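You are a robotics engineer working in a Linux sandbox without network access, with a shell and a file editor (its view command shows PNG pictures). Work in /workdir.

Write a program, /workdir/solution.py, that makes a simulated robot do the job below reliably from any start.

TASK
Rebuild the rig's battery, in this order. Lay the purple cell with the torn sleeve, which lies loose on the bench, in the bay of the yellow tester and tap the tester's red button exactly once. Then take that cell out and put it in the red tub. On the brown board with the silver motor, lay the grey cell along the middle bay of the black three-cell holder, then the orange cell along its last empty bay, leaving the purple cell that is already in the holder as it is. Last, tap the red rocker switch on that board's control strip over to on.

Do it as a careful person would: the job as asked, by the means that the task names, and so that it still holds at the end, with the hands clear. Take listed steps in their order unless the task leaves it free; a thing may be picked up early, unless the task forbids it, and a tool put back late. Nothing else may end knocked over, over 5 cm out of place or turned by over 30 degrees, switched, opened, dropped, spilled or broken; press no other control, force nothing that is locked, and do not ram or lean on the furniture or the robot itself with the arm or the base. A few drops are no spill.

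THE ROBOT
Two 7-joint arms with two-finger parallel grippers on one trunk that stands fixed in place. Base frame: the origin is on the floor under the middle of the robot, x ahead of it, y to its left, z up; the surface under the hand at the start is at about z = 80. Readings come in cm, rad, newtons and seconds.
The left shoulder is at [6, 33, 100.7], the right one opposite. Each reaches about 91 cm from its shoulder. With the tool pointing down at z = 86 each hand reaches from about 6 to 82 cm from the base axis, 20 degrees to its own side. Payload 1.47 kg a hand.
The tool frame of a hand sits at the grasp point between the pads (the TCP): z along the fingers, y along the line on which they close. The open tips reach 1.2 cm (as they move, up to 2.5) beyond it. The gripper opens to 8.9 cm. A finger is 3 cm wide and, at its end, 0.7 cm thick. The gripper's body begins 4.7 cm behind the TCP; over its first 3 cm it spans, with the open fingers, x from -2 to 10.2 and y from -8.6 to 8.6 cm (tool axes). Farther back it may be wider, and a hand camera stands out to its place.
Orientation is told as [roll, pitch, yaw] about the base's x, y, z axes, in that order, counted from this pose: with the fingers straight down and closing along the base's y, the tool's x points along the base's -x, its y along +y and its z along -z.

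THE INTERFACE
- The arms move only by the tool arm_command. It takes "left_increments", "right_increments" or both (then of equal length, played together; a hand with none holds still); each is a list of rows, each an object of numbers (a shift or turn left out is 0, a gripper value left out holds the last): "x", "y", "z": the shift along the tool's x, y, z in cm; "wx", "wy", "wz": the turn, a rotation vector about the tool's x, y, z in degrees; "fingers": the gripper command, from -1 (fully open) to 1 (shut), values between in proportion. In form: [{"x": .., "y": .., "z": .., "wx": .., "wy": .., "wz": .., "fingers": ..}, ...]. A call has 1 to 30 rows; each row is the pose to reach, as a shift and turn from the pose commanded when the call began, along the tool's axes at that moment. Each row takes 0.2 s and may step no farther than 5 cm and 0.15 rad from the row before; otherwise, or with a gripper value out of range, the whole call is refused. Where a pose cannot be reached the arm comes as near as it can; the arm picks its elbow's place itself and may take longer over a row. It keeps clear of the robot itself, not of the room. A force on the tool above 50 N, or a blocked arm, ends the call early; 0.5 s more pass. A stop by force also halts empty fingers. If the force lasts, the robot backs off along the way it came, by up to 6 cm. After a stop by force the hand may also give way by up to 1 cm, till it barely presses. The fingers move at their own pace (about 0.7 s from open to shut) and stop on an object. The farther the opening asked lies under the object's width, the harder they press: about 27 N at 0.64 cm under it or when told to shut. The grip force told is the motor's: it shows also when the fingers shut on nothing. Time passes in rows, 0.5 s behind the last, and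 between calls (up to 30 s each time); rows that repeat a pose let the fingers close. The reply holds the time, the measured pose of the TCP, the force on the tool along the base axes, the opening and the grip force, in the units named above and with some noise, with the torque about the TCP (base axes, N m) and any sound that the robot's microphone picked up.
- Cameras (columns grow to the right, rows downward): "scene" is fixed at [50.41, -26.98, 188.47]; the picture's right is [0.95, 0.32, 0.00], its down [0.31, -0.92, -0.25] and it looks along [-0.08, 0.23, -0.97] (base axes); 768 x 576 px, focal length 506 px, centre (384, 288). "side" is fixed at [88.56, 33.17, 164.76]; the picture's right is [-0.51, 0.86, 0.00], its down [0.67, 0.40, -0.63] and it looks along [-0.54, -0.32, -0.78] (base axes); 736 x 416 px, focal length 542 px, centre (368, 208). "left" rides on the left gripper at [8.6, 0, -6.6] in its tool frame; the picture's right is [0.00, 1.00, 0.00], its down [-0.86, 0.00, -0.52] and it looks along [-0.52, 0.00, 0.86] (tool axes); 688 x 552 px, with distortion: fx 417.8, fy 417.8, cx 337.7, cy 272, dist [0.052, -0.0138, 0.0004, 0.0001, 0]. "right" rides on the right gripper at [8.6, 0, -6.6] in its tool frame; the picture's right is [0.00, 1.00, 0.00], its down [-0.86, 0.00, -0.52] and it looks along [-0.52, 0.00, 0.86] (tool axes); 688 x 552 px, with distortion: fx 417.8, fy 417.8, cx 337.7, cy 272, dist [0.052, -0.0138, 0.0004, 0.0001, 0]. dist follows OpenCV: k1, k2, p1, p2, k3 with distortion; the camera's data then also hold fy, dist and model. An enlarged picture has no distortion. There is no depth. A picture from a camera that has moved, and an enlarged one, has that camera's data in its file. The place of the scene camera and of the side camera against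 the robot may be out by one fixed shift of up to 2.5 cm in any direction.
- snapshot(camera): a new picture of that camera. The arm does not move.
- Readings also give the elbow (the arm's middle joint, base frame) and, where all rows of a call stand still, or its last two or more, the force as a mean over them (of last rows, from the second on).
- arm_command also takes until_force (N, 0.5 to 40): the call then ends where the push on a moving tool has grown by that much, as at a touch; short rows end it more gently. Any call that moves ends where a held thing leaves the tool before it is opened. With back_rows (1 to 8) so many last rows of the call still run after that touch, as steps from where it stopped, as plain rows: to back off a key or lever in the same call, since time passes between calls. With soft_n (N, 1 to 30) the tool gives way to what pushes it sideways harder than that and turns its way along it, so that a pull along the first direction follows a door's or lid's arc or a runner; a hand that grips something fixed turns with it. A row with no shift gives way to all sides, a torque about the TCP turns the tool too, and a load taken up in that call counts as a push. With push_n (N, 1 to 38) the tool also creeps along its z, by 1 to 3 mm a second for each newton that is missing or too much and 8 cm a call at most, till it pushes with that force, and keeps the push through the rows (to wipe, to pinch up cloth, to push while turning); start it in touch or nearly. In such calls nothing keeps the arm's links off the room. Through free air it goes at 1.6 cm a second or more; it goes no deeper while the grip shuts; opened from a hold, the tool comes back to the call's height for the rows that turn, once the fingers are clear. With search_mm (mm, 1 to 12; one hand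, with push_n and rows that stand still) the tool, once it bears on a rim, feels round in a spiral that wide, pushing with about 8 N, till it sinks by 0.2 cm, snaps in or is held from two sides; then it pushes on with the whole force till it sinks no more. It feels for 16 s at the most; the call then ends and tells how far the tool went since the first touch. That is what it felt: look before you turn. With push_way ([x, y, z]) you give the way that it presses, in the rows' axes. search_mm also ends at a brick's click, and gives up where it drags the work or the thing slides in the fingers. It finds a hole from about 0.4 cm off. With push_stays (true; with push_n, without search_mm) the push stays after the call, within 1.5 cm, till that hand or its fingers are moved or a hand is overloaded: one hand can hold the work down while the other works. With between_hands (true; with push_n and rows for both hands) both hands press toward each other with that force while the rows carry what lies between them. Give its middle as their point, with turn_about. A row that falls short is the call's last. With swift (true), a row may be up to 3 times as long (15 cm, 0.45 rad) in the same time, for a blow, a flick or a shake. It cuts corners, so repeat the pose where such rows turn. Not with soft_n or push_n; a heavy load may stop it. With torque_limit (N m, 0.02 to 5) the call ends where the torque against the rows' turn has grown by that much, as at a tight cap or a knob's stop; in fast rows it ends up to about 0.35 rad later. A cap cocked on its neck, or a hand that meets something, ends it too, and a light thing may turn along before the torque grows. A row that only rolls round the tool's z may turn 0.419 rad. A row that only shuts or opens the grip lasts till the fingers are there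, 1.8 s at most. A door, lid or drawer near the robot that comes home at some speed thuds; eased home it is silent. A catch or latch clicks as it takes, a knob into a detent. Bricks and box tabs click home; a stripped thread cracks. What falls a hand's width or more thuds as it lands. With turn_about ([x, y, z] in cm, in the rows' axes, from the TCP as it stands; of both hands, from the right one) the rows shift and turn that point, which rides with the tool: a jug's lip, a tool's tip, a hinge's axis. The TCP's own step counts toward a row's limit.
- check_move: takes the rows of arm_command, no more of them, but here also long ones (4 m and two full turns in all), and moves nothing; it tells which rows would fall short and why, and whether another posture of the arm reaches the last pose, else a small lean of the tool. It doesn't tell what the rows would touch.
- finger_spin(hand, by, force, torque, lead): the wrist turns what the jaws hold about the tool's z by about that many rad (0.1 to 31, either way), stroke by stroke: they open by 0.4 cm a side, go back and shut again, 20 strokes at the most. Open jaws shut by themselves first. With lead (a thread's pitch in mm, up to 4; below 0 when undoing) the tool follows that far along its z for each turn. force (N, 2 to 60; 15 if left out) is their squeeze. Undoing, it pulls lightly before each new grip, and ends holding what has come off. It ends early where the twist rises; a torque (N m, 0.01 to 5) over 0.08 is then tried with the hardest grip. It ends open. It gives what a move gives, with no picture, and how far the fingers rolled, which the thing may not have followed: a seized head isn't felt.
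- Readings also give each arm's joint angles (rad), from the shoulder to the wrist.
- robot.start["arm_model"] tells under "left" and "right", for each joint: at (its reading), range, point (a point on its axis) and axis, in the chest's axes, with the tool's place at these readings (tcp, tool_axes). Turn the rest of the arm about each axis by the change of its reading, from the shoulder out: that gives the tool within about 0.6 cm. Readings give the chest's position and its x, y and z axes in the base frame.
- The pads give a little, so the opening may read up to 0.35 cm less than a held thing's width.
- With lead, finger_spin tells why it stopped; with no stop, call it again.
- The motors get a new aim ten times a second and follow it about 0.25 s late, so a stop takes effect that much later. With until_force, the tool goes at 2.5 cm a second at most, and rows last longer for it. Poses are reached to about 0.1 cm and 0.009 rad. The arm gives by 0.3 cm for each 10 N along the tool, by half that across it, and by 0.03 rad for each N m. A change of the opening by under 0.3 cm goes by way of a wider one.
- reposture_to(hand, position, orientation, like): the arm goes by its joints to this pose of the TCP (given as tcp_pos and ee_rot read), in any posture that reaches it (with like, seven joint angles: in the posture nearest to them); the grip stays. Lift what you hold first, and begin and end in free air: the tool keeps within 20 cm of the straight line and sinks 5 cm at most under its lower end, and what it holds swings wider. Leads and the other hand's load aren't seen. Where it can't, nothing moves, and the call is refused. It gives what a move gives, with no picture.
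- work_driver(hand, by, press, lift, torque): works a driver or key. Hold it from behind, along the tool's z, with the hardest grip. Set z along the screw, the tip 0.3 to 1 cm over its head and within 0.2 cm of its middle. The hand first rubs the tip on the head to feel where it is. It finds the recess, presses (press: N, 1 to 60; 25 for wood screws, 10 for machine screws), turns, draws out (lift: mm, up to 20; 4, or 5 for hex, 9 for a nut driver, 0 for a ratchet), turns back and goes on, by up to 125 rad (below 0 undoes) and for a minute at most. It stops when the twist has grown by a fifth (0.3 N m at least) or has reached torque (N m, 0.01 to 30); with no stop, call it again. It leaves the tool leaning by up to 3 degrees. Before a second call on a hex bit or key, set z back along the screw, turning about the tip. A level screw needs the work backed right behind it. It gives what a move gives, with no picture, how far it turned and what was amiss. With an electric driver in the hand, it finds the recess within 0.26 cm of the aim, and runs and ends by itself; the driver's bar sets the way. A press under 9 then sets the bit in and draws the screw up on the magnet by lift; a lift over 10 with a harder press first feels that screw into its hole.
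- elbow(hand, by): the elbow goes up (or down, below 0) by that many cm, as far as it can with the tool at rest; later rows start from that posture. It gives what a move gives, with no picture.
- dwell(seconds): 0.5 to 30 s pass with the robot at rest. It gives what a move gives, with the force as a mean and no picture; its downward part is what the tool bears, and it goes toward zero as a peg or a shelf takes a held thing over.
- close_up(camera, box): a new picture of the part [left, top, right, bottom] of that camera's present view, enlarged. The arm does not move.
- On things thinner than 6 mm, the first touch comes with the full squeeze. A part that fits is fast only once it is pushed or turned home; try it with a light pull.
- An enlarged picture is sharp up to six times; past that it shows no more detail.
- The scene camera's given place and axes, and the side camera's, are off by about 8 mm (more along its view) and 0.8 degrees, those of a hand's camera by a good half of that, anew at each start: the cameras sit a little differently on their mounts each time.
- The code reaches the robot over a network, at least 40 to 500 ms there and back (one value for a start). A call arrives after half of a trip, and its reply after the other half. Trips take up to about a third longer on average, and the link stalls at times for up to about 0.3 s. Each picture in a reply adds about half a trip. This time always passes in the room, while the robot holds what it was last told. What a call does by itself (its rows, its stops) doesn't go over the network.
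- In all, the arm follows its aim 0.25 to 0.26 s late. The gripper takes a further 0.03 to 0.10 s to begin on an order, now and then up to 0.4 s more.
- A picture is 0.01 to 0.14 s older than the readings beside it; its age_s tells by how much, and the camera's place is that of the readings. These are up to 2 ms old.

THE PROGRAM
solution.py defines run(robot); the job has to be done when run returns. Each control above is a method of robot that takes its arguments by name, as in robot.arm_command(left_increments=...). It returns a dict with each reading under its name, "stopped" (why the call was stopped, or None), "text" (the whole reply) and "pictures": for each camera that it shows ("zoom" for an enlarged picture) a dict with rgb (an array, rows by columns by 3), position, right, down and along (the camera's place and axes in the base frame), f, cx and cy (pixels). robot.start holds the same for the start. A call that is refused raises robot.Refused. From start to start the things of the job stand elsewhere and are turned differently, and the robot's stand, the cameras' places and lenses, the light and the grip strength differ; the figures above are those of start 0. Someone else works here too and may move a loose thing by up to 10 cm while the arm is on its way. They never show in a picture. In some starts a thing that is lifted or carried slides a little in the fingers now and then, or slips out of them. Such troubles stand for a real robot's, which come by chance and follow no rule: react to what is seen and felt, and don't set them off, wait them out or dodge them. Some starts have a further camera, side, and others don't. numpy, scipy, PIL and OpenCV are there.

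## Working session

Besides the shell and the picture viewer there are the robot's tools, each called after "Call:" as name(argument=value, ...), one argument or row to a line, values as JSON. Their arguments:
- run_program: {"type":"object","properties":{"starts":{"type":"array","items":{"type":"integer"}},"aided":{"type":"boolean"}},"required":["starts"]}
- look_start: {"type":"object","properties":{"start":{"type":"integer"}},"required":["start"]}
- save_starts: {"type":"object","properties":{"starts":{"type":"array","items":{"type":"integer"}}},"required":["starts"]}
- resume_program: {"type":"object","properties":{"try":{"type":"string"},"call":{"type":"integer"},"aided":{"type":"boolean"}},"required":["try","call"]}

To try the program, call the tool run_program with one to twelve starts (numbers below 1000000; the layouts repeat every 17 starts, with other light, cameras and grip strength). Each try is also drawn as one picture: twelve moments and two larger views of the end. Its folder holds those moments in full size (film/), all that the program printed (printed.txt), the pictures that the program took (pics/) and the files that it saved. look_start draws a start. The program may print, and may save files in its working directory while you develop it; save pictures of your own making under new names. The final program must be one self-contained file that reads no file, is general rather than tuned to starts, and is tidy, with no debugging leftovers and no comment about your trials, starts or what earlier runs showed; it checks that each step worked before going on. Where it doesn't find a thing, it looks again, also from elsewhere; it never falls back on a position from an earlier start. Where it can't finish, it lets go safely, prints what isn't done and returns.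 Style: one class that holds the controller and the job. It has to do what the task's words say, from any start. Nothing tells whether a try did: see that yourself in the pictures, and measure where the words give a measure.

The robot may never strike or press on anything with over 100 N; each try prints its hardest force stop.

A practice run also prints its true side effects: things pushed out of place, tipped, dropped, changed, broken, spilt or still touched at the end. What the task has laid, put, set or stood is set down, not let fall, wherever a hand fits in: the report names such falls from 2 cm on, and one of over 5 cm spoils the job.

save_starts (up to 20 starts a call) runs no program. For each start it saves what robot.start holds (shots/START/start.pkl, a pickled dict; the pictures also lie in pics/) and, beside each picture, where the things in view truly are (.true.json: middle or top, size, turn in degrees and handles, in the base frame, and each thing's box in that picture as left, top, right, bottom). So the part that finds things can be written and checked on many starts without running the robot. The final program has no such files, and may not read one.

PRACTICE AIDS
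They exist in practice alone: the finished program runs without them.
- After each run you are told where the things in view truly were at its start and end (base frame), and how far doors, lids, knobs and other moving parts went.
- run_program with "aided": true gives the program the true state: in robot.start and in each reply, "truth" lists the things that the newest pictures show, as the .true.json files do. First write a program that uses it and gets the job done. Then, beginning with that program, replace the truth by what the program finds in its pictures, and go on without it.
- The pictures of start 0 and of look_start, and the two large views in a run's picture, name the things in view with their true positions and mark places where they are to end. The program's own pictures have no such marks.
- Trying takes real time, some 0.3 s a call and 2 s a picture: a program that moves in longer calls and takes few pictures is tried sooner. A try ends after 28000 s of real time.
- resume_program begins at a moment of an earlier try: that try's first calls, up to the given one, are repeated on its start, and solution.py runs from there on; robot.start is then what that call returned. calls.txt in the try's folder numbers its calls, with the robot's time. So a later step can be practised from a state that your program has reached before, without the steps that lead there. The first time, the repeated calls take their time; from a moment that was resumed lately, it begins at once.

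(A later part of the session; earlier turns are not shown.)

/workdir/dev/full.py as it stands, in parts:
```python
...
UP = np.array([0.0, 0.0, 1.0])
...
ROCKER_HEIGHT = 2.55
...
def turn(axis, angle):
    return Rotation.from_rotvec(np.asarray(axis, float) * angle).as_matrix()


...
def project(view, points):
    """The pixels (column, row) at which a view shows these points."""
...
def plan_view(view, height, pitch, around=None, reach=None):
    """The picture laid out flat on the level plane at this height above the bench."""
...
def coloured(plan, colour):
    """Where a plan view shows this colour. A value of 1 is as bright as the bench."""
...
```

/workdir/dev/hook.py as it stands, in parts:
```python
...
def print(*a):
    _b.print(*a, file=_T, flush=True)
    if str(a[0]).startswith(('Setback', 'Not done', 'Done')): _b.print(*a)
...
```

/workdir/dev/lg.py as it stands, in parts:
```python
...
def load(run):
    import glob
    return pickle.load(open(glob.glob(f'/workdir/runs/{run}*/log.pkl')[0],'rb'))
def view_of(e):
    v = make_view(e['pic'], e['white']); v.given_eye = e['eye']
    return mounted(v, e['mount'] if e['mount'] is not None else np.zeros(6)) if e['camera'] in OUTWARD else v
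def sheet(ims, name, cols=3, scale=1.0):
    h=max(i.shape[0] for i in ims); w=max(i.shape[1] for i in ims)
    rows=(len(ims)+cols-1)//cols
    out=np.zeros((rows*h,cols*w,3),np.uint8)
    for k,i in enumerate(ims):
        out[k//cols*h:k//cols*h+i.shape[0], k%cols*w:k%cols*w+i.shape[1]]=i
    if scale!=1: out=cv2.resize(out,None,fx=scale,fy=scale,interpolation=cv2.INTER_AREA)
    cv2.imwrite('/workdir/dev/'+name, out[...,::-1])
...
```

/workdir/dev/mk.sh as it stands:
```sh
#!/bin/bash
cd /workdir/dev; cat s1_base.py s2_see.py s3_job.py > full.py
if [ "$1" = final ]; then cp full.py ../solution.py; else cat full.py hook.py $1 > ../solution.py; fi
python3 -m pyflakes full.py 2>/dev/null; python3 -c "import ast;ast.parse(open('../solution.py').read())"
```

```bash
cd /workdir && ls runs | tail -30 && tail -60 runs/020_start8/trace.txt
```

```text
002_start0
003_start0
004_start0
005_start8
006_start0
007_start0
008_start0
009_start0
010_start0
011_start0
012_start0
014_start0
015_start0
016_start0
016_start20
017_start0
018_start0
019_start1
019_start2
019_start3
019_start4
019_start5
019_start6
020_start10
020_start11
020_start12
020_start7
020_start8
020_start9
[152s #19 r] home_in tester 0.90 -> {centre=[ 43.16 -11.96  80.  ] yaw=90.44 score=1.35}
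      shows_result True
[157s #20 r] look_down_on tub -> {centre=[ 32.7  -48.53  84.  ] yaw=174.81 score=1.90}
[161s #21 r] home_in tester 0.90 -> {centre=[ 43.16 -11.95  80.  ] yaw=90.37 score=1.35}
[161s #21 r] shows purple -> 1.00
[167s #21 r] touch 2.20 3.00 -> 84.45
        F [-5.7 -0.1 21.9] [43.34, -14.12, 84.89] 
[180s #22 r] home_in tub -> {centre=[ 32.73 -49.02  84.  ] yaw=174.81 score=1.98}
[185s #22 r] touch 2.92 3.00 -> 83.55
[190s #23 r] home_in tub -> {centre=[ 32.8  -49.04  84.  ] yaw=174.81 score=1.99}
[190s #23 r] shows purple -> 0.10
[200s #24 r] look_down_on grey cell -> {centre=[ 27.9  -11.78  80.92] yaw=7.76 outline=0.49 ring=0.81 score=2.94}
[210s #25 l] home_in grey cell 3.20 -> {centre=[ 27.84 -11.72  80.92] yaw=7.14 outline=0.39 ring=0.83 score=2.65}
[214s #25 l] touch 3.20 3.00 -> 82.48
[227s #26 l] home_in holder -> {centre=[66.51  2.81 81.4 ] yaw=92.79 outline=0.63 ring=0.77 score=2.62}
      see_held_cell {centre=[0.79 0.   2.2 ] pitch=0.65 score=0.61 parts=[0.38 0.55 0.74 0.56 0.8 ]}
[227s #26 l] measure_grip  -> {centre=[0.79 0.   2.2 ] pitch=0.65 score=0.61 parts=[0.38 0.55 0.74 0.56 0.8 ]}
        F [-2.2 -1.2  9.5] [64.21, 2.88, 84.33] 
[245s #26 l] touch 3.40 9.00 -> 84.96
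[246s #26 l] press 0.00 -> 0.45
[250s #26 l] touch 3.40 9.00 -> 84.53
[251s #26 l] press -1.50 -> 0.02
[255s #26 l] touch 3.40 9.00 -> 84.50
[256s #26 l] press 1.50 -> -0.01
[260s #26 l] touch 3.40 9.00 -> 84.52
[261s #26 l] press 0.00 -> 0.01
[270s #27 l] look_down_on orange cell -> {centre=[26.85 12.27 80.92] yaw=-108.27 outline=0.60 ring=0.77 score=2.94}
[277s #28 l] home_in orange cell 3.20 -> {centre=[26.93 12.22 80.92] yaw=-108.60 outline=0.52 ring=0.73 score=2.79}
[281s #28 l] touch 3.20 3.00 -> 82.48
[297s #29 l] home_in holder -> {centre=[66.57  2.86 81.4 ] yaw=93.57 outline=0.67 ring=0.73 score=2.62}
      see_held_cell {centre=[-0.75  0.    2.23] pitch=-2.23 score=0.60 parts=[0.59 0.52 0.62 0.75 0.51]}
[297s #29 l] measure_grip  -> {centre=[-0.75  0.    2.23] pitch=-2.23 score=0.60 parts=[0.59 0.52 0.62 0.75 0.51]}
        F [-0.3  1.1  9.6] [62.5, 2.03, 84.5] 
[315s #29 l] touch 3.40 9.00 -> 85.41
[316s #29 l] press 0.00 -> 0.90
[320s #29 l] touch 3.40 9.00 -> 85.74
[320s #29 l] press -1.50 -> 1.23
[324s #29 l] touch 3.40 9.00 -> 85.15
        F [-1.5  1.6 12.5] [62.06, 4.15, 85.04] 
        F [-6.2  7.7 19.9] [62.12, 4.09, 84.99] 
[329s #29 l] press 1.50 -> 0.64
        F [-1.8  0.2  8. ] [62.29, 0.66, 84.51] 
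[344s #29 l] straighten  -> None
[348s #29 l] touch 3.40 9.00 -> 84.52
[349s #29 l] press -1.50 -> 0.01
[353s #29 l] touch 3.40 9.00 -> 84.50
[354s #29 l] press 0.00 -> -0.01
[357s #30 l] look_down_on rocker -> {centre=[53.72 25.11 82.55] yaw=3.37 score=1.00}
[365s #31 l] home_in rocker 0.00 -> {centre=[53.67 25.12 82.55] yaw=180.00 score=0.96}
      lamp_is_lit False
        F [-0.1 -0.9 -0.2] [54.56, 25.24, 87.42] ['heard: click']
[373s #31 l] tap  -> 0.01
[374s #32 l] home_in rocker -> {centre=[53.77 25.13 82.55] yaw=180.00 score=0.74}
      lamp_is_lit False
Setback: the lamp beside the rocker stays dark
[383s #33 l] home_in rocker 0.00 -> {centre=[53.78 25.14 82.55] yaw=0.00 score=0.76}
      lamp_is_lit True
      lamp_is_lit True
Done.
cpu 29
```

```bash
cd /workdir/dev && cat s1_base.py
```

```text
"""Tests the torn cell, bins it, refills the battery holder and switches the load on.

Lengths are in cm, angles in rad, forces in N, places in the robot's base frame.
"""
import itertools
from functools import partial
from types import SimpleNamespace as Record

import cv2
import numpy as np
from scipy import ndimage
from scipy.optimize import least_squares
from scipy.spatial.transform import Rotation

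UP = np.array([0.0, 0.0, 1.0])
BENCH = 80.0
WORK_AREA = (np.array([14.0, -72.0]), np.array([88.0, 58.0]))

# The arms: which way y points outward, and how far the wrist, behind the tool, reaches.
OUTWARD = {"left": 1, "right": -1}
WRIST, WRIST_REACH = 26.0, 71.0
CRUISE_HEIGHT, CARRY_HEIGHT, SURVEY_HEIGHT = BENCH + 10.0, BENCH + 7.9, BENCH + 28.0
# Places for a wide look, the first also for rest: x, y outward, and the side of the camera.
LOOKOUTS = ((34, 44, 1), (36, 12, 1), (40, 32, -1), (58, 22, 1), (40, 2, -1))

# The hand, in tool axes.
TOOL_DOWN = np.diag([-1.0, 1.0, -1.0])
CAMERA_IN_TOOL = np.array([8.65, 0.0, -6.63])
CAMERA_AXES = Rotation.from_euler("zy", [np.pi / 2, -0.543]).as_matrix()
FULL_OPENING, GRASP_OPENING, PRESS_OPENING = 8.9, 3.2, 0.9
TIP, FINGER_HALF_WIDTH = 2.48, 1.5

# An 18650 cell: the black ring lies this far from the middle, toward the plus end.
RADIUS, HALF_LENGTH, RING = 0.92, 3.25, 2.68
# A cell is held toward its minus end and by the very fingertips, to clear a bay's walls.
GRIP_SHIFT, GRIP_DEPTH = 0.7, 2.26
LAY_TILT, LEVER_SHIFT = 0.16, 1.7
# From the tool's point to the axis of a cell under the fingertips, at PRESS_OPENING.
PRESS_DEPTH = 3.16

# The tester: x runs from the middle of its bay toward plus, y toward the display.
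TESTER_DISPLAY = (-1.29, 3.69, 2.66, 5.135, 1.93)
TESTER_STRIP = (-3.09, 3.09, -0.39, 0.39, 1.3)
TESTER_BUTTON = np.array([-2.9, 3.9, 2.55])
TESTER_SEAT = np.array([0.22, 0.0, 2.22])
TESTER_WALL = 2.1

# The board, from the cell in the holder: x toward its plus end, y toward the empty bays.
HOLDER_HEIGHT, BAY_PITCH, BAY_STAGGER = 1.4, 1.97, 0.48
BOARD_FRONT = 16.5
ROCKER_HINT = np.array([22.6, 11.9, 0.0])
ROCKER_HEIGHT = 2.55

TUB_LENGTH, TUB_WIDTH, TUB_HEIGHT = 11.0, 9.0, 4.0

# Hue in degrees, and the least saturation.
COLOURS = {"purple": (245, 300, 0.28), "orange": (12, 33, 0.62), "yellow": (33, 56, 0.55),
           "red": (-18, 14, 0.42), "brown": (22, 48, 0.3), "green": (62, 165, 0.25)}


def heading(yaw):
    return np.array([np.cos(yaw), np.sin(yaw), 0.0])


def bearing(vector):
    return np.arctan2(vector[1], vector[0])


def wrapped(angle):
    return (angle + np.pi) % (2 * np.pi) - np.pi


def turn(axis, angle):
    return Rotation.from_rotvec(np.asarray(axis, float) * angle).as_matrix()


def twist(start, end):
    """The rotation vector from one set of axes to another, in the first."""
    return Rotation.from_matrix(start.T @ end).as_rotvec()


def at_height(place, height):
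    return np.array([place[0], place[1], height])


def on(thing, points):
    """Points given in a thing's own axes, in the base frame."""
    return np.asarray(points) @ turn(UP, thing.yaw).T + thing.centre


def span(a, b):
    """The level distance between two places."""
    return float(np.hypot(a[0] - b[0], a[1] - b[1]))


def upright(yaw):
    """Tool axes with the fingers down and the camera on the side that yaw points to."""
    return turn(UP, yaw + np.pi) @ TOOL_DOWN


def leaning(axes, toward, angle):
    """These tool axes, leant so that the fingers point toward a level direction."""
    return turn(np.cross(toward, UP), angle) @ axes


def project(view, points):
    """The pixels (column, row) at which a view shows these points."""
    local = (points - view.eye) @ view.axes
    flat = local[..., :2] / np.maximum(local[..., 2:], 1e-3)
    r2 = np.minimum((flat ** 2).sum(-1, keepdims=True), 2.0)
    k1, k2, p1, p2 = view.dist[:4]
    x, y = flat[..., :1], flat[..., 1:]
    skew = np.concatenate([2 * p1 * x * y + p2 * (r2 + 2 * x * x),
                           2 * p2 * x * y + p1 * (r2 + 2 * y * y)], -1)
    return (flat * (1 + k1 * r2 + k2 * r2 * r2) + skew) * view.focal + view.centre


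def mounted(view, mount):
    """The view as it is if its camera sits off its given place by this shift and turn."""
    return Record(**{**vars(view), "eye": view.given_eye + view.given_axes @ mount[:3],
                     "axes": view.given_axes @ turn(mount[3:], 1)})


def sample(image, pixels):
    pixels = pixels.astype(np.float32)
    return cv2.remap(image, pixels[..., 0], pixels[..., 1], cv2.INTER_LINEAR,
                     borderMode=cv2.BORDER_REPLICATE)


def in_picture(view, pixels):
    return ((pixels >= 0) & (pixels <= np.array(view.rgb.shape[1::-1]) - 1)).all(-1)


def plan_view(view, height, pitch, around=None, reach=None):
    """The picture laid out flat on the level plane at this height above the bench."""
    low, high = WORK_AREA if around is None else (around[:2] - reach, around[:2] + reach)
    grid = np.meshgrid(*(np.arange(a, b, pitch) for a, b in zip(low, high)), indexing="ij")
    places = np.dstack(grid + (np.full_like(grid[0], BENCH + height),))
    pixels = project(view, places)
    seen = in_picture(view, pixels)
    rgb = sample(cv2.GaussianBlur(view.rgb, (0, 0), 0.8), pixels) * seen[..., None]
    hue, saturation, value = cv2.split(cv2.cvtColor(rgb, cv2.COLOR_RGB2HSV))
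    return Record(places=places, pitch=pitch, seen=seen, hue=hue, saturation=saturation,
                  value=value)


def coloured(plan, colour):
    """Where a plan view shows this colour. A value of 1 is as bright as the bench."""
    if colour == "bench":
        return (plan.saturation < 0.2) & (plan.value > 0.55)
    if colour == "grey":
        size = int(3.6 / plan.pitch)
        ground = ndimage.grey_closing(plan.value, size=(size, size))
        return ((plan.saturation < 0.24) & (plan.value > 0.22)
                & (plan.value < 0.86 * np.maximum(ground, 0.9)))
    low, high, saturation = COLOURS[colour]
    return (((plan.hue - low) % 360 < high - low) & (plan.saturation > saturation)
            & (plan.value > 0.14))


def share(plan, mask, origin, yaw, box):
    """The part of a box (x from, x to, y from, y to, in a thing's axes) that the mask fills."""
    local = (plan.places - origin) @ turn(UP, yaw)
    inside = ((local[..., 0] > box[0]) & (local[..., 0] < box[1]) & (local[..., 1] > box[2])
              & (local[..., 1] < box[3]) & plan.seen)
    return float(mask[inside].mean()) if inside.any() else 0.0


def blobs(plan, mask, least, most):
    """The patches of a mask with an area in these bounds, each as its smallest rectangle."""
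    count, labels, stats, _ = cv2.connectedComponentsWithStats(mask.astype(np.uint8))
    rim = ndimage.binary_dilation(~plan.seen, border_value=1)
    for label in range(1, count):
        area = stats[label, cv2.CC_STAT_AREA] * plan.pitch ** 2
        if least < area < most:
            places = plan.places[labels == label]
            middle, size, angle = cv2.minAreaRect(places[:, :2].astype(np.float32))
            yield Record(centre=np.array([*middle, places[0, 2]]), area=area, length=max(size),
                         width=min(size), yaw=np.radians(angle + 90 * (size[1] > size[0])),
                         whole=not rim[labels == label].any())


def contour_evidence(view, outline, reach):
    """How much the picture looks like an outline, across each of its points.

    An outline is a list of (points, kind): an "edge" is a step in colour, a "line" a dark stroke.
    """
    offsets = np.arange(-reach, reach + 0.01, 0.5)
    pixels, normals, evidence = [], [], []
    for points, kind in outline:
        at = project(view, points)
        along = np.gradient(at, axis=0)
        along /= np.linalg.norm(along, axis=1, keepdims=True) + 1e-9
        across = along[:, ::-1] * [1, -1]
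        rays = at[:, None] + offsets[:, None] * across[:, None]
        profile = np.mean([sample(view.log, rays + side * along[:, None])
                           for side in (-1.5, 0, 1.5)], axis=0)
        if kind == "edge":
            slope = ndimage.gaussian_filter1d(profile, 1.6, axis=1, order=1, mode="nearest")
            strength = np.linalg.norm(slope, axis=2) / 0.06
        else:
            blur = max(2.0, 0.07 * view.focal / np.linalg.norm(points[0] - view.eye))
            bend = ndimage.gaussian_filter1d(profile.mean(2), blur, axis=1, order=2, mode="nearest")
            strength = np.maximum(bend, 0) * blur ** 2 / 0.04
        pixels.append(at)
        normals.append(across)
        evidence.append(strength / (1 + strength) * in_picture(view, rays))
    return np.concatenate(pixels), np.concatenate(normals), np.concatenate(evidence), offsets


def outline_pixels(view, outline):
    return project(view, np.concatenate([points for points, _ in outline]))


def align(view, shape, guess, leeway, pull=0.0):
    """The values near a guess at which the outline shape(values, view) fits the picture best.

    Searches ever finer grids, and also gives each part's evidence, from 0 to 1, at the best fit.
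    """
    values, leeway = np.array(guess, float), np.array(leeway, float)
    steps = 15 if len(values) < 4 else 9
    grid = np.array(list(itertools.product(np.linspace(-1, 1, steps), repeat=len(values))))
    for scale in (1.0, 0.5, 0.25, 0.1, 0.04):
        trials = grid * leeway * scale
        outline = shape(values, view)
        slopes = np.stack([outline_pixels(view, shape(values + nudge * 0.01, view))
                           - outline_pixels(view, outline) for nudge in np.diag(leeway)]) * 100
        reach = np.ceil(min(90, np.linalg.norm(slopes, axis=2).sum(0).max() * scale)) + 6
        _, normals, evidence, offsets = contour_evidence(view, outline, reach)
        slopes = (slopes * normals).sum(2)
        coarseness = np.median(np.abs(slopes).max(0)) * scale * 2 / (steps - 1)
        evidence = ndimage.maximum_filter1d(evidence, 1 + 2 * int(coarseness), axis=1)
        at = np.clip((grid * scale @ slopes + reach) * 2, 0, len(offsets) - 1.001)
        index, point = at.astype(int), np.arange(len(evidence))
        scores = evidence[point, index] * (1 - at + index) + evidence[point, index + 1] * (at - index)
        strain = (((values + trials - guess) / leeway) ** 2 * pull).sum(1)
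        best = np.argmax(scores.mean(1) - strain)
        values += trials[best]
    parts = np.split(scores[best], np.cumsum([len(points) for points, _ in outline])[:-1])
    return values, np.array([part.mean() for part in parts])
```

```bash
cd /workdir/dev && cat s2_see.py; cat hook.py; cat lg.py
```

```text
def cell_outline(centre, plus, eye):
    """Both flanks, the plus end, the minus end and the ring of a cell."""
    toward = eye - centre - (eye - centre) @ plus * plus
    distance = np.linalg.norm(toward)
    toward, side = toward / distance, np.cross(plus, toward / distance)

    def surface(along, around, radius=RADIUS):
        along, around = (part[:, None] for part in np.broadcast_arrays(along, around))
        return centre + along * plus + radius * (np.cos(around) * toward + np.sin(around) * side)

    graze = np.arccos(RADIUS / distance)
    outline = [(surface(np.linspace(-2.9, 2.5, 16), sign * graze), "edge") for sign in (1, -1)]
    for end in (1, -1):
        face_shows = end * (eye - centre) @ plus > HALF_LENGTH
        arc = np.linspace(-0.9, 0.9, 10) + np.pi * face_shows
        outline.append((surface(end * (HALF_LENGTH - 0.06), arc, RADIUS - 0.06), "edge"))
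    return outline + [(surface(RING, np.linspace(-1.1, 1.1, 20)), "line")]


def fit_cell(view, centre, yaws, slack):
    """A level cell near this place and one of these yaws, which point to its plus end."""
    def shape(values, view):
        return cell_outline(np.array([*values[:2], centre[2]]), heading(values[2]), view.eye)

    fits = [align(view, shape, [*centre[:2], yaw], [slack, slack, 0.2 * slack]) for yaw in yaws]
    values, parts = max(fits, key=lambda fit: fit[1].mean() + fit[1][4] / 4)
    return Record(centre=np.array([*values[:2], centre[2]]), yaw=wrapped(values[2]),
                  outline=parts[:4].mean(), ring=parts[4], score=parts.mean() + parts[4] / 2)


def cell_candidates(plan, colour):
    """Places where a plan view shows a cell-sized bar of this colour, the likeliest first."""
    mask = coloured(plan, colour).astype(np.float32)
    half = int(5 / plan.pitch)
    x, y = np.mgrid[-half:half + 1, -half:half + 1] * plan.pitch
    yaws = np.arange(0, np.pi, np.pi / 24)
    scores = []
    for yaw in yaws:
        along = np.abs(x * np.cos(yaw) + y * np.sin(yaw))
        across = np.abs(y * np.cos(yaw) - x * np.sin(yaw))
        zones = [(along < 3.1) & (across < 0.8), (along < 3.3) & (np.abs(across - 1.75) < 0.4),
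                 (np.abs(along - 4.3) < 0.4) & (across < 1.0)]
        kernel = sum(weight * zone / zone.sum() for weight, zone in zip((1, -0.7, -0.5), zones))
        scores.append(cv2.filter2D(mask, -1, kernel.astype(np.float32)))
    score, which = np.max(scores, axis=0), np.argmax(scores, axis=0)
    for _ in range(5):
        at = np.unravel_index(score.argmax(), score.shape)
        if score[at] < 0.36:
            return
        yield Record(centre=plan.places[at], yaw=yaws[which[at]], fill=float(score[at]))
        score[np.linalg.norm(plan.places - plan.places[at], axis=2) < 3] = 0


def see_loose_cells(colour, view, near=None, reach=None):
    """Cells of this colour that lie on the bare bench.

    Shadows look much like the grey cell, so from near by it has to show its ring.
    """
    plan = plan_view(view, RADIUS, 0.16, near, reach)
    bench, sleeve = coloured(plan, "bench") | coloured(plan, "grey"), coloured(plan, colour)
    least_ring = 0.45 if colour == "grey" and near is not None else 0.0
    for bar in cell_candidates(plan, colour):
        flanks = [share(plan, bench, bar.centre, bar.yaw, (-4, 4, *side))
                  for side in ((1.5, 4.2), (-4.2, -1.5))]
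        if max(flanks) > 0.75:
            cell = fit_cell(view, bar.centre, (bar.yaw, bar.yaw + np.pi), 0.8)
            filled = share(plan, sleeve, cell.centre, cell.yaw, (-2.6, 2.6, -0.6, 0.6))
            if cell.outline > 0.27 and cell.ring >= least_ring and filled > 0.45:
                cell.score += bar.fill + min(flanks)
                yield cell


def see_holders(view, near=None, reach=None):
    """The purple cell at the back of the black holder, with its other bays on the left of it."""
    plan = plan_view(view, HOLDER_HEIGHT, 0.16, near, reach)
    bench, brown = coloured(plan, "bench"), coloured(plan, "brown")
    for bar in cell_candidates(plan, "purple"):
        for yaw in (bar.yaw, bar.yaw + np.pi):
            board, bay, beside = (share(plan, mask, bar.centre, yaw, box) for mask, box in (
                (brown, (-4.5, 4.5, 6.0, 8.0)), (brown, (-3, 3, 1.3, 2.6)),
                (bench, (-3, 3, 5.5, 7.0))))
            if board > 0.25 and bay < 0.15 and beside < 0.3:
                cell = fit_cell(view, bar.centre, (yaw,), 0.6)
                if cell.outline > 0.36 and (near is None or cell.ring > 0.3):
                    cell.score += bar.fill + board
                    yield cell


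def see_held_cell(view, way):
    """The cell between the fingers, from a view in tool axes. way is the sign of its plus end's x."""
    def plus(pitch):
        return np.array([way * np.cos(pitch), 0.0, np.sin(pitch)])

    def shape(values, view):
        return cell_outline(np.array([values[0], 0.0, values[1]]), plus(values[2]), view.eye)

    fits = [align(view, shape, [way * GRIP_SHIFT + slide, GRIP_DEPTH, 0.0], [0.6, 0.4, 0.16],
                  pull=[0.0, 0.12, 0.12]) for slide in (0.0, -1.0, 1.0)]
    values, parts = max(fits, key=lambda fit: fit[1].mean())
    return Record(centre=np.array([values[0], 0.0, values[1]]), plus=plus(values[2]),
                  pitch=values[2], score=parts.mean(), parts=parts)


def rectangle(x0, x1, y0, y1, z):
    corners = np.array([[x0, y0, z], [x1, y0, z], [x1, y1, z], [x0, y1, z], [x0, y0, z]])
    return [a + np.linspace(0.08, 0.92, 14)[:, None] * (b - a) for a, b in zip(corners, corners[1:])]


def tester_at(values):
    """The tester at x, y and yaw, and perhaps a height above the bench."""
    return Record(centre=np.array([*values[:2], BENCH + sum(values[3:])]), yaw=values[2])


def tester_outline(values, view=None, with_bay=True):
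    sides = rectangle(*TESTER_DISPLAY) + (rectangle(*TESTER_STRIP) if with_bay else [])
    return [(on(tester_at(values), side), "edge") for side in sides]


def see_testers(view, near=None, reach=None):
    """The yellow tester, known by its red button, its case and its display."""
    plan = plan_view(view, TESTER_BUTTON[2] - 0.2, 0.12, near, reach)
    yellow = coloured(plan, "yellow").astype(np.float32)
    yaws = np.radians(np.arange(0, 360, 3))
    display = partial(tester_outline, with_bay=False)
    for button in blobs(plan, coloured(plan, "red"), 0.4, 3.0):
        scores = 0
        for weight, (x0, x1, y0, y1) in ((1, (-4.2, 4.2, -1.0, 6.4)), (-0.5, (-1.1, 3.5, 2.9, 4.9))):
            points = np.mgrid[x0:x1:24j, y0:y1:24j, :1].reshape(3, -1).T - TESTER_BUTTON
            turned = np.stack([points @ turn(UP, yaw).T for yaw in yaws]) + button.centre
            at = (turned - plan.places[0, 0])[..., 1::-1] / plan.pitch
            scores = scores + weight * sample(yellow, at).mean(1)
        if scores.max() > 0.33:
            yaw = yaws[scores.argmax()]
            origin = button.centre - turn(UP, yaw) @ TESTER_BUTTON
            values, _ = align(view, display, [*origin[:2], yaw], [0.7, 0.7, 0.18])
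            _, parts = align(view, display, [*values, 0.0], [0.5, 0.5, 0.04, 1.2])
            if parts.mean() > 0.55 and parts.min() > 0.25:
                yield Record(**vars(tester_at(values)), score=parts.mean() + scores.max())


def shows_result(view, tester):
    """Whether the tester's display is lit and has digits, not dashes, in its result field."""
    plan = plan_view(view, TESTER_DISPLAY[4], 0.03, tester.centre, 7.0)
    lit = coloured(plan, "green")
    if share(plan, lit, tester.centre, tester.yaw, (-1.0, 3.4, 3.0, 4.9)) < 0.6:
        return False
    ink = plan.value < 0.7 * np.median(plan.value[lit])
    return share(plan, ink, tester.centre, tester.yaw, (1.9, 3.1, 4.1, 4.27)) > 0.1


def see_tubs(view, near=None, reach=None):
    plan = plan_view(view, TUB_HEIGHT, 0.2, near, reach)
    red = ndimage.binary_closing(coloured(plan, "red"), iterations=2)
    for tub in blobs(plan, red, 35, 200):
        misfit = abs(tub.length - TUB_LENGTH) + abs(tub.width - TUB_WIDTH)
        if tub.length > TUB_LENGTH - 1.5 and tub.width > TUB_WIDTH - 1.5 and misfit < 8:
            yield Record(centre=tub.centre, yaw=tub.yaw, score=2 - misfit / 8)


def see_rockers(view, near, reach):
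    """The red rocker in its dark strip; yaw runs from one of its sides to the other."""
    plan = plan_view(view, ROCKER_HEIGHT, 0.06, near, reach)
    dark = (plan.saturation < 0.35) & (plan.value < 0.62)
    red = ndimage.binary_opening(ndimage.binary_fill_holes(coloured(plan, "red")), iterations=3)
    for blob in blobs(plan, red, 1.2, 4.5):
        strip = min(share(plan, dark, blob.centre, blob.yaw, (-0.9, 0.9, *side))
                    for side in ((1.0, 1.5), (-1.5, -1.0)))
        if blob.whole and 1.5 < blob.length < 2.9 and 0.85 < blob.width < 1.8 and strip > 0.5:
            yield Record(centre=blob.centre, yaw=blob.yaw, score=strip)


def lamp_is_lit(view, rocker):
    """Whether the green lamp beside the rocker shines."""
    plan = plan_view(view, ROCKER_HEIGHT - 0.3, 0.03, rocker.centre, 2.6)
    return (coloured(plan, "green") & (plan.value > 0.7)).sum() * plan.pitch ** 2 > 0.03


def camera_mount(views, testers):
    """How a hand camera sits off its given place, from several views of the empty tester.

    Also gives the tester's place and the share of its edge points that agree with the result.
    """
    marks = []
    for view, tester in zip(views, testers):
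        values, _ = align(view, tester_outline, [*tester.centre[:2], tester.yaw, 0.0],
                          [0.5, 0.5, 0.05, 1.0])
        pixels, normals, evidence, offsets = contour_evidence(view, tester_outline(values), 5)
        weights = np.maximum(evidence - 0.8 * evidence.max(1, keepdims=True), 0) + 1e-9
        found = pixels + normals * (weights @ offsets / weights.sum(1))[:, None]
        marks.append((found, normals, evidence.max(1) > 0.5))

    def misses(values):
        outline = tester_outline(values[6:])
        return np.concatenate([
            ((outline_pixels(mounted(view, values[:6]), outline) - found) * normals).sum(1)[clear]
            for view, (found, normals, clear) in zip(views, marks)])

    def cost(values, tolerance):
        miss = misses(values) / tolerance
        return np.concatenate([np.sign(miss) * np.sqrt(np.log1p(miss ** 2)) * tolerance,
                               values[:3] / 0.35, values[3:6] / 0.005, values[9:] / 0.04])

    values = np.r_[np.zeros(6), testers[0].centre[:2], testers[0].yaw, 0.0]
    for tolerance in (8.0, 2.0, 0.8):
        values = least_squares(cost, values, x_scale="jac", args=(tolerance,)).x
    return values[:6], tester_at(values[6:9]), float(np.mean(np.abs(misses(values)) < 1.2))


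def make_view(picture, white):
    """A picture with the bench as its white, and its camera's data."""
    u, _, vt = np.linalg.svd(np.column_stack([picture[key] for key in ("right", "down", "along")]))
    rgb = picture["rgb"].astype(np.float32) / white
    eye = np.array(picture["position"], float)
    return Record(rgb=rgb, log=np.log(rgb + 0.2), eye=eye, axes=u @ vt, given_eye=eye,
                  given_axes=u @ vt, focal=picture["f"], dist=picture.get("dist", np.zeros(5)),
                  centre=np.array([picture["cx"], picture["cy"]]) - 0.5)


def bench_white(picture):
    pixels = picture["rgb"].reshape(-1, 3).astype(np.float32)
    brightest = pixels.max(1)
    plain = pixels[(np.ptp(pixels, axis=1) < 0.3 * brightest) & (brightest > 70)]
    return np.median(plain, axis=0)




# ---- development logging ----
import pickle as _pk, time as _tm
np.set_printoptions(suppress=True, precision=2, linewidth=200)
_LOG = []
import builtins as _b
_T = open('trace.txt', 'w')
def print(*a):
    _b.print(*a, file=_T, flush=True)
    if str(a[0]).startswith(('Setback', 'Not done', 'Done')): _b.print(*a)
def _fmt(v):
    if isinstance(v, Record):
        return '{' + ' '.join(f'{k}={_fmt(np.degrees(x) if k in ("yaw","pitch") else x)}' for k, x in vars(v).items() if k in ('centre', 'yaw', 'pitch', 'score', 'parts', 'ring', 'outline')) + '}'
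    if isinstance(v, (float, np.floating)): return f'{v:.2f}'
    if isinstance(v, tuple): return '(' + ', '.join(_fmt(x) for x in v) + ')'
    if isinstance(v, np.ndarray) and v.ndim == 2: return 'R'
    if callable(v): return ''
    return str(v)
_Q = []
def _wrap(name):
    f = getattr(BatteryJob, name)
    def g(self, *a, **k):
        r = f(self, *a, **k)
        print(f"[{self.reading['time_s']:.0f}s #{len(_LOG)} {(self.hand or '-')[0]}] {name}", ' '.join(_fmt(x) for x in a if isinstance(x, (str, float))), '->', _fmt(r))
        return r
    setattr(BatteryJob, name, g)
for _n in ('look_down_on', 'home_in', 'measure_grip', 'touch', 'press', 'tap', 'shows', 'straighten'): _wrap(_n)
def _wrapf(name):
    f = globals()[name]
    def g(*a, **k):
        r = f(*a, **k); print('     ', name, _fmt(r) if name != 'camera_mount' else (r[0][:3], np.degrees(r[0][3:]), _fmt(r[1]), round(r[2], 2))); return r
    globals()[name] = g
for _n in ('camera_mount', 'shows_result', 'lamp_is_lit', 'see_held_cell'): _wrapf(_n)
_SNAP = [None]
class _Proxy:
    def __init__(self, r): self._r = r
    def __getattr__(self, n): return getattr(self._r, n)
    def snapshot(self, **k):
        _SNAP[0] = self._r.snapshot(**k); return _SNAP[0]
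_look = BatteryJob.look
def _look2(self, camera):
    v = _look(self, camera)
    snap = _SNAP[0]
    T = snap.get('truth') or []
    T = T['things'] if isinstance(T, dict) else T
    _LOG.append(dict(camera=camera, pic=snap['pictures'][camera], white=self.whites[camera], eye=v.given_eye, mount=self.mounts.get(camera), pose=self.pose(camera) if camera in OUTWARD else None, held=self.held and (self.held.name, self.held.way), truth={t['name']: t for t in T}, known={k: (t.centre, t.yaw) for k, t in self.known.items()}))
    return v
BatteryJob.look = _look2
_play = BatteryJob.play
def _play2(self, poses, opening=None, **o):
    try:
        return _play(self, poses, opening, **o)
    finally:
        r = self.reading; h = self.hand; F = np.array(r[h + '_ft_force'])
        ex = [l for l in r['text'].split('\n') if l.startswith('heard')]
        q = np.array(r[h + '_joint angles']); _Q.append((r['time_s'], h, q, np.array(r[h + '_tcp_pos']), np.array(r[h + '_elbow']), F, r['text'] if r['stopped'] or 'back_rows' in o else ''))
        if np.linalg.norm(F) > 4 or ex: print('        F', F, r[h + '_tcp_pos'], ex or '')
BatteryJob.play = _play2
def run(robot):
    t = _tm.process_time()
    try: BatteryJob(_Proxy(robot)).run()
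    finally:
        _pk.dump(_LOG, open('log.pkl', 'wb')); _pk.dump(_Q, open('q.pkl', 'wb')); print('cpu', round(_tm.process_time() - t))
import pickle, sys, numpy as np, cv2
sys.path.insert(0,'/workdir/dev')
from full import *
np.set_printoptions(suppress=True, precision=2, linewidth=200)
def load(run):
    import glob
    return pickle.load(open(glob.glob(f'/workdir/runs/{run}*/log.pkl')[0],'rb'))
def view_of(e):
    v = make_view(e['pic'], e['white']); v.given_eye = e['eye']
    return mounted(v, e['mount'] if e['mount'] is not None else np.zeros(6)) if e['camera'] in OUTWARD else v
def sheet(ims, name, cols=3, scale=1.0):
    h=max(i.shape[0] for i in ims); w=max(i.shape[1] for i in ims)
    rows=(len(ims)+cols-1)//cols
    out=np.zeros((rows*h,cols*w,3),np.uint8)
    for k,i in enumerate(ims):
        out[k//cols*h:k//cols*h+i.shape[0], k%cols*w:k%cols*w+i.shape[1]]=i
    if scale!=1: out=cv2.resize(out,None,fx=scale,fy=scale,interpolation=cv2.INTER_AREA)
    cv2.imwrite('/workdir/dev/'+name, out[...,::-1])
def draw(im, view, outline, col=(0,255,0), k=1):
    for p in outline_pixels(view, outline):
        cv2.circle(im,(int(round((p[0]+.5)*k-.5)),int(round((p[1]+.5)*k-.5))),1,col,-1)
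    return im
```

```bash
cd /workdir/dev && cat > t_lamp.py <<'E'
from lg import *
L=load('020_start8')
ims=[]
for i in (29,30,31,32):
    e=L[i]; v=view_of(e)
    c=np.array([53.7,25.12,82.55])
    p=project(v,c).astype(int)
    im=e['pic']['rgb'][max(0,p[1]-90):p[1]+90,max(0,p[0]-90):p[0]+90]
    ims.append(cv2.resize(im,None,fx=2.5,fy=2.5))
    r=Record(centre=c)
    plan = plan_view(v, ROCKER_HEIGHT - 0.3, 0.03, c, 2.6)
    g=coloured(plan,'green')
    print(i,[( (g&(plan.value>t)).sum()*plan.pitch**2) for t in (0.3,0.5,0.6,0.7,0.8,1.0)], e['white'])
sheet(ims,'o.png',4)
E
python3 t_lamp.py
```

```text
29 [np.float64(0.144), np.float64(0.0), np.float64(0.0), np.float64(0.0), np.float64(0.0), np.float64(0.0)] [196. 201. 201.]
30 [np.float64(0.0549), np.float64(0.0), np.float64(0.0), np.float64(0.0), np.float64(0.0), np.float64(0.0)] [196. 201. 201.]
31 [np.float64(0.5175), np.float64(0.35819999999999996), np.float64(0.09269999999999999), np.float64(0.026099999999999998), np.float64(0.0), np.float64(0.0)] [196. 201. 201.]
32 [np.float64(0.5319), np.float64(0.4266), np.float64(0.24839999999999998), np.float64(0.0594), np.float64(0.0081), np.float64(0.0)] [196. 201. 201.]
```

View /workdir/dev/o.png

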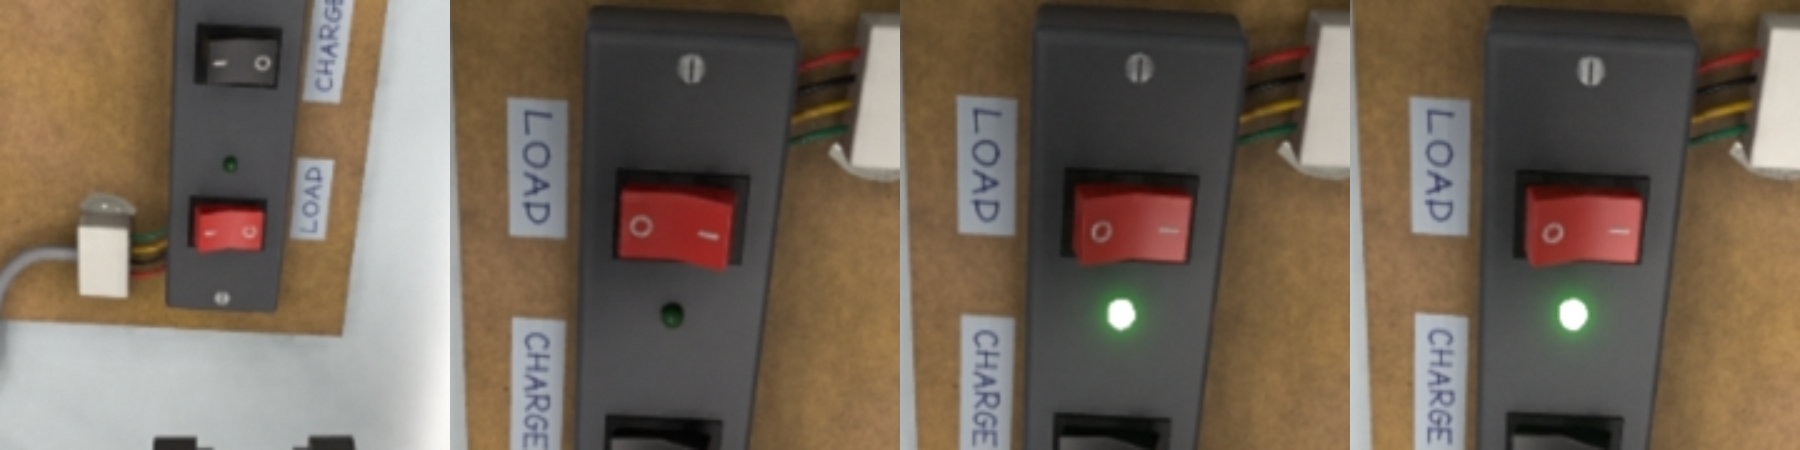

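```bash
cd /workdir/dev && cat > t_lamp.py <<'E'
from lg import *
import glob,os
ims=[]
for d in sorted(glob.glob('/workdir/runs/01[89]_*')+glob.glob('/workdir/runs/02*')):
    run=os.path.basename(d)
    L=pickle.load(open(d+'/log.pkl','rb'))
    for i,e in enumerate(L):
        if 'rocker' not in e['known']: continue
        v=view_of(e)
        c,yaw=e['known']['rocker']
        hy=e['known']['holder'][1]
        plan = plan_view(v, ROCKER_HEIGHT - 0.3, 0.03, c, 2.6)
        g=coloured(plan,'green')
        loc=(plan.places-c)@turn(UP,hy)
        near=np.hypot(loc[...,0]+1.7,loc[...,1])<0.8
        b=(plan.value>1.0)&near
        print(run,i,'green',np.round([( (g&near&(plan.value>t)).sum()*plan.pitch**2) for t in (0.3,0.4,0.5,0.7)],2),'bright',round(b.sum()*plan.pitch**2,2), 'max',round(float(plan.value[near].max()),2), loc[g&(plan.value>0.2)].mean(0)[:2] if (g&(plan.value>0.2)).any() else None, e['white'].max())
E
python3 t_lamp.py; for s in 7 9 10 11 12; do echo == $s; grep -E "press|straighten|F \[|Setback" ../runs/020_start$s/trace.txt | cut -c1-90; done
```

```text
018_start0 30 green [0.03 0.   0.   0.  ] bright 0.0 max 0.45 [ 0.43 -1.45] 150.0
018_start0 31 green [0.48 0.48 0.39 0.05] bright 0.21 max 1.78 [-0.98 -0.45] 150.0
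019_start1 32 green [0.02 0.   0.   0.  ] bright 0.0 max 0.42 [ 0.48 -1.47] 203.0
019_start1 33 green [0.46 0.46 0.38 0.04] bright 0.2 max 1.45 [-0.99 -0.47] 203.0
019_start2 111 green [0.02 0.   0.   0.  ] bright 0.0 max 0.4 [ 0.54 -1.5 ] 149.0
019_start2 112 green [0.51 0.51 0.4  0.05] bright 0.24 max 1.89 [-0.97 -0.44] 149.0
019_start3 34 green [0.01 0.   0.   0.  ] bright 0.0 max 0.42 [ 0.41 -1.44] 162.0
019_start3 35 green [0.46 0.46 0.31 0.04] bright 0.2 max 1.62 [-0.99 -0.46] 162.0
019_start6 30 green [0.02 0.   0.   0.  ] bright 0.0 max 0.41 [ 0.47 -1.52] 165.0
019_start6 31 green [0.45 0.45 0.26 0.04] bright 0.21 max 1.65 [-0.97 -0.46] 165.0
020_start10 30 green [0. 0. 0. 0.] bright 0.0 max 0.39 [ 0.42 -1.48] 177.0
020_start10 31 green [0.5  0.5  0.35 0.03] bright 0.21 max 1.62 [-1.07 -0.39] 177.0
020_start11 30 green [0. 0. 0. 0.] bright 0.0 max 0.42 [ 0.43 -1.45] 185.0
020_start11 31 green [0.47 0.47 0.39 0.05] bright 0.2 max 1.52 [-0.99 -0.45] 185.0
020_start12 30 green [0. 0. 0. 0.] bright 0.0 max 0.38 [ 0.52 -1.51] 163.0
020_start12 31 green [0.51 0.49 0.27 0.04] bright 0.2 max 1.61 [-1.08 -0.38] 163.0
020_start7 30 green [0.02 0.   0.   0.  ] bright 0.0 max 0.44 [ 0.43 -1.44] 177.0
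020_start7 31 green [0.45 0.45 0.39 0.05] bright 0.21 max 1.62 [-0.99 -0.43] 177.0
020_start8 30 green [0.01 0.   0.   0.  ] bright 0.0 max 0.43 [ 0.38 -1.41] 201.0
020_start8 31 green [0.48 0.48 0.36 0.03] bright 0.19 max 1.3 [-0.99 -0.42] 201.0
020_start8 32 green [0.45 0.45 0.43 0.07] bright 0.22 max 1.3 [-0.97 -0.36] 201.0
020_start9 30 green [0.01 0.   0.   0.  ] bright 0.0 max 0.41 [ 0.51 -1.53] 169.0
020_start9 31 green [0.35 0.35 0.33 0.04] bright 0.25 max 1.61 [-0.83 -0.57] 169.0
== 7
        F [-5.3  3.4 11.7] [48.06, -12.44, 84.56] 
[134s #17 l] press 0.00 -> 0.01
        F [-0.3  0.2  0.1] [44.17, -14.85, 87.34] ['heard: click']
        F [-9.5 -0.6 24.1] [48.29, -14.13, 84.88] 
        F [-2.7 -0.4  7.1] [69.29, 2.96, 84.39] 
[263s #26 l] press 0.00 -> 0.45
[268s #26 l] press -1.50 -> 0.00
[274s #26 l] press 1.50 -> -0.02
[280s #26 l] press 0.00 -> 0.00
        F [-2.3  0.5  9. ] [67.43, 1.87, 84.48] 
[328s #29 l] press 0.00 -> 0.93
[333s #29 l] press -1.50 -> 1.23
        F [-0.5  0.9 11.6] [67.07, 4.14, 85.09] 
        F [-4.3  7.1 17.4] [67.27, 4.09, 85.03] 
[342s #29 l] press 1.50 -> 0.68
        F [-2.   0.1  6. ] [67.31, 0.64, 84.54] 
[357s #29 l] straighten  -> None
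[363s #29 l] press -1.50 -> -0.04
[368s #29 l] press 0.00 -> -0.02
        F [-0.9 -0.2 -0.7] [59.64, 25.08, 87.3] ['heard: click']
== 9
        F [-0.4  1.  10.8] [47.96, -17.29, 84.59] 
[138s #17 l] press 0.00 -> 0.05
        F [ 0.4 -0.3 -0.6] [44.22, -19.67, 87.3] ['heard: click']
        F [-5.8 -1.4 18.9] [48.21, -18.92, 84.85] 
        F [-2.8 -1.1  7.8] [69.2, -2.06, 84.35] 
[274s #26 r] press 0.00 -> -0.01
        F [-3.1  1.5  7.9] [67.21, -3.05, 84.51] 
[334s #29 l] press 0.00 -> -0.01
        F [ 0.3  0.  -0.2] [59.59, 20.01, 87.32] ['heard: click']
== 10
        F [-1.3  1.2 10.9] [42.97, -12.58, 84.6] 
[122s #17 l] press 0.00 -> 0.02
        F [0.4 0.9 0.2] [39.12, -14.88, 87.25] ['heard: click']
        F [-6.1 -1.4 20.7] [43.19, -14.2, 84.89] 
        F [-2.5  0.2  6.4] [64.21, 2.92, 84.32] 
[243s #26 l] press 0.00 -> -0.01
        F [-1.1  1.9  7.7] [62.45, 2.05, 84.53] 
[293s #29 l] press 0.00 -> -0.01
        F [-0.6 -0.2 -0.4] [54.78, 25.17, 87.33] ['heard: click']
== 11
        F [-6.   5.6 14.1] [43.07, -12.55, 84.57] 
[147s #17 l] press 0.00 -> 0.06
        F [-0.1  0.6 -0.5] [39.18, -15.11, 87.29] ['heard: click']
        F [-7.  -1.  22.1] [43.34, -14.5, 84.84] 
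        F [-3.8  2.3  8.3] [64.03, 2.75, 84.15] 
[287s #26 l] press 0.00 -> 0.00
        F [-1.3  3.5  9.8] [62.42, 1.85, 84.49] 
[361s #29 l] press 0.00 -> 0.01
        F [-0.9  0.5 -0.4] [54.53, 25.06, 87.36] ['heard: click']
== 12
        F [-3.7  3.4 11.9] [48.13, -7.5, 84.56] 
[137s #17 l] press 0.00 -> 0.03
        F [-0.3  0.7 -0.7] [44.27, -9.88, 87.31] ['heard: click']
        F [-6.7  0.1 20.4] [48.32, -9.1, 84.84] 
        F [-3.3  3.8  9.1] [69.31, 7.79, 84.36] 
        F [-3.1  1.7  2.6] [69.33, 7.78, 84.38] 
[271s #26 l] press 0.00 -> 0.53
[277s #26 l] press -1.50 -> 0.03
[283s #26 l] press 1.50 -> 0.01
[288s #26 l] press 0.00 -> 0.01
        F [0.5 2.5 7.4] [67.54, 6.93, 84.47] 
[337s #29 l] press 0.00 -> 0.01
        F [-0.4  0.  -0.6] [59.71, 30.09, 87.51] ['heard: click']
```

```bash
cd /workdir/dev && python3 - <<'E'
s=open('s2_see.py').read()
s=s.replace('''    """Whether the green lamp beside the rocker shines."""''','''    """Whether the lamp beside the rocker shines: it then has a wide green halo."""''')
s=s.replace("(plan.value > 0.7)).sum() * plan.pitch ** 2 > 0.03","(plan.value > 0.42)).sum() * plan.pitch ** 2 > 0.15")
open('s2_see.py','w').write(s)
E
./mk.sh
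```

```text
(no output)
```

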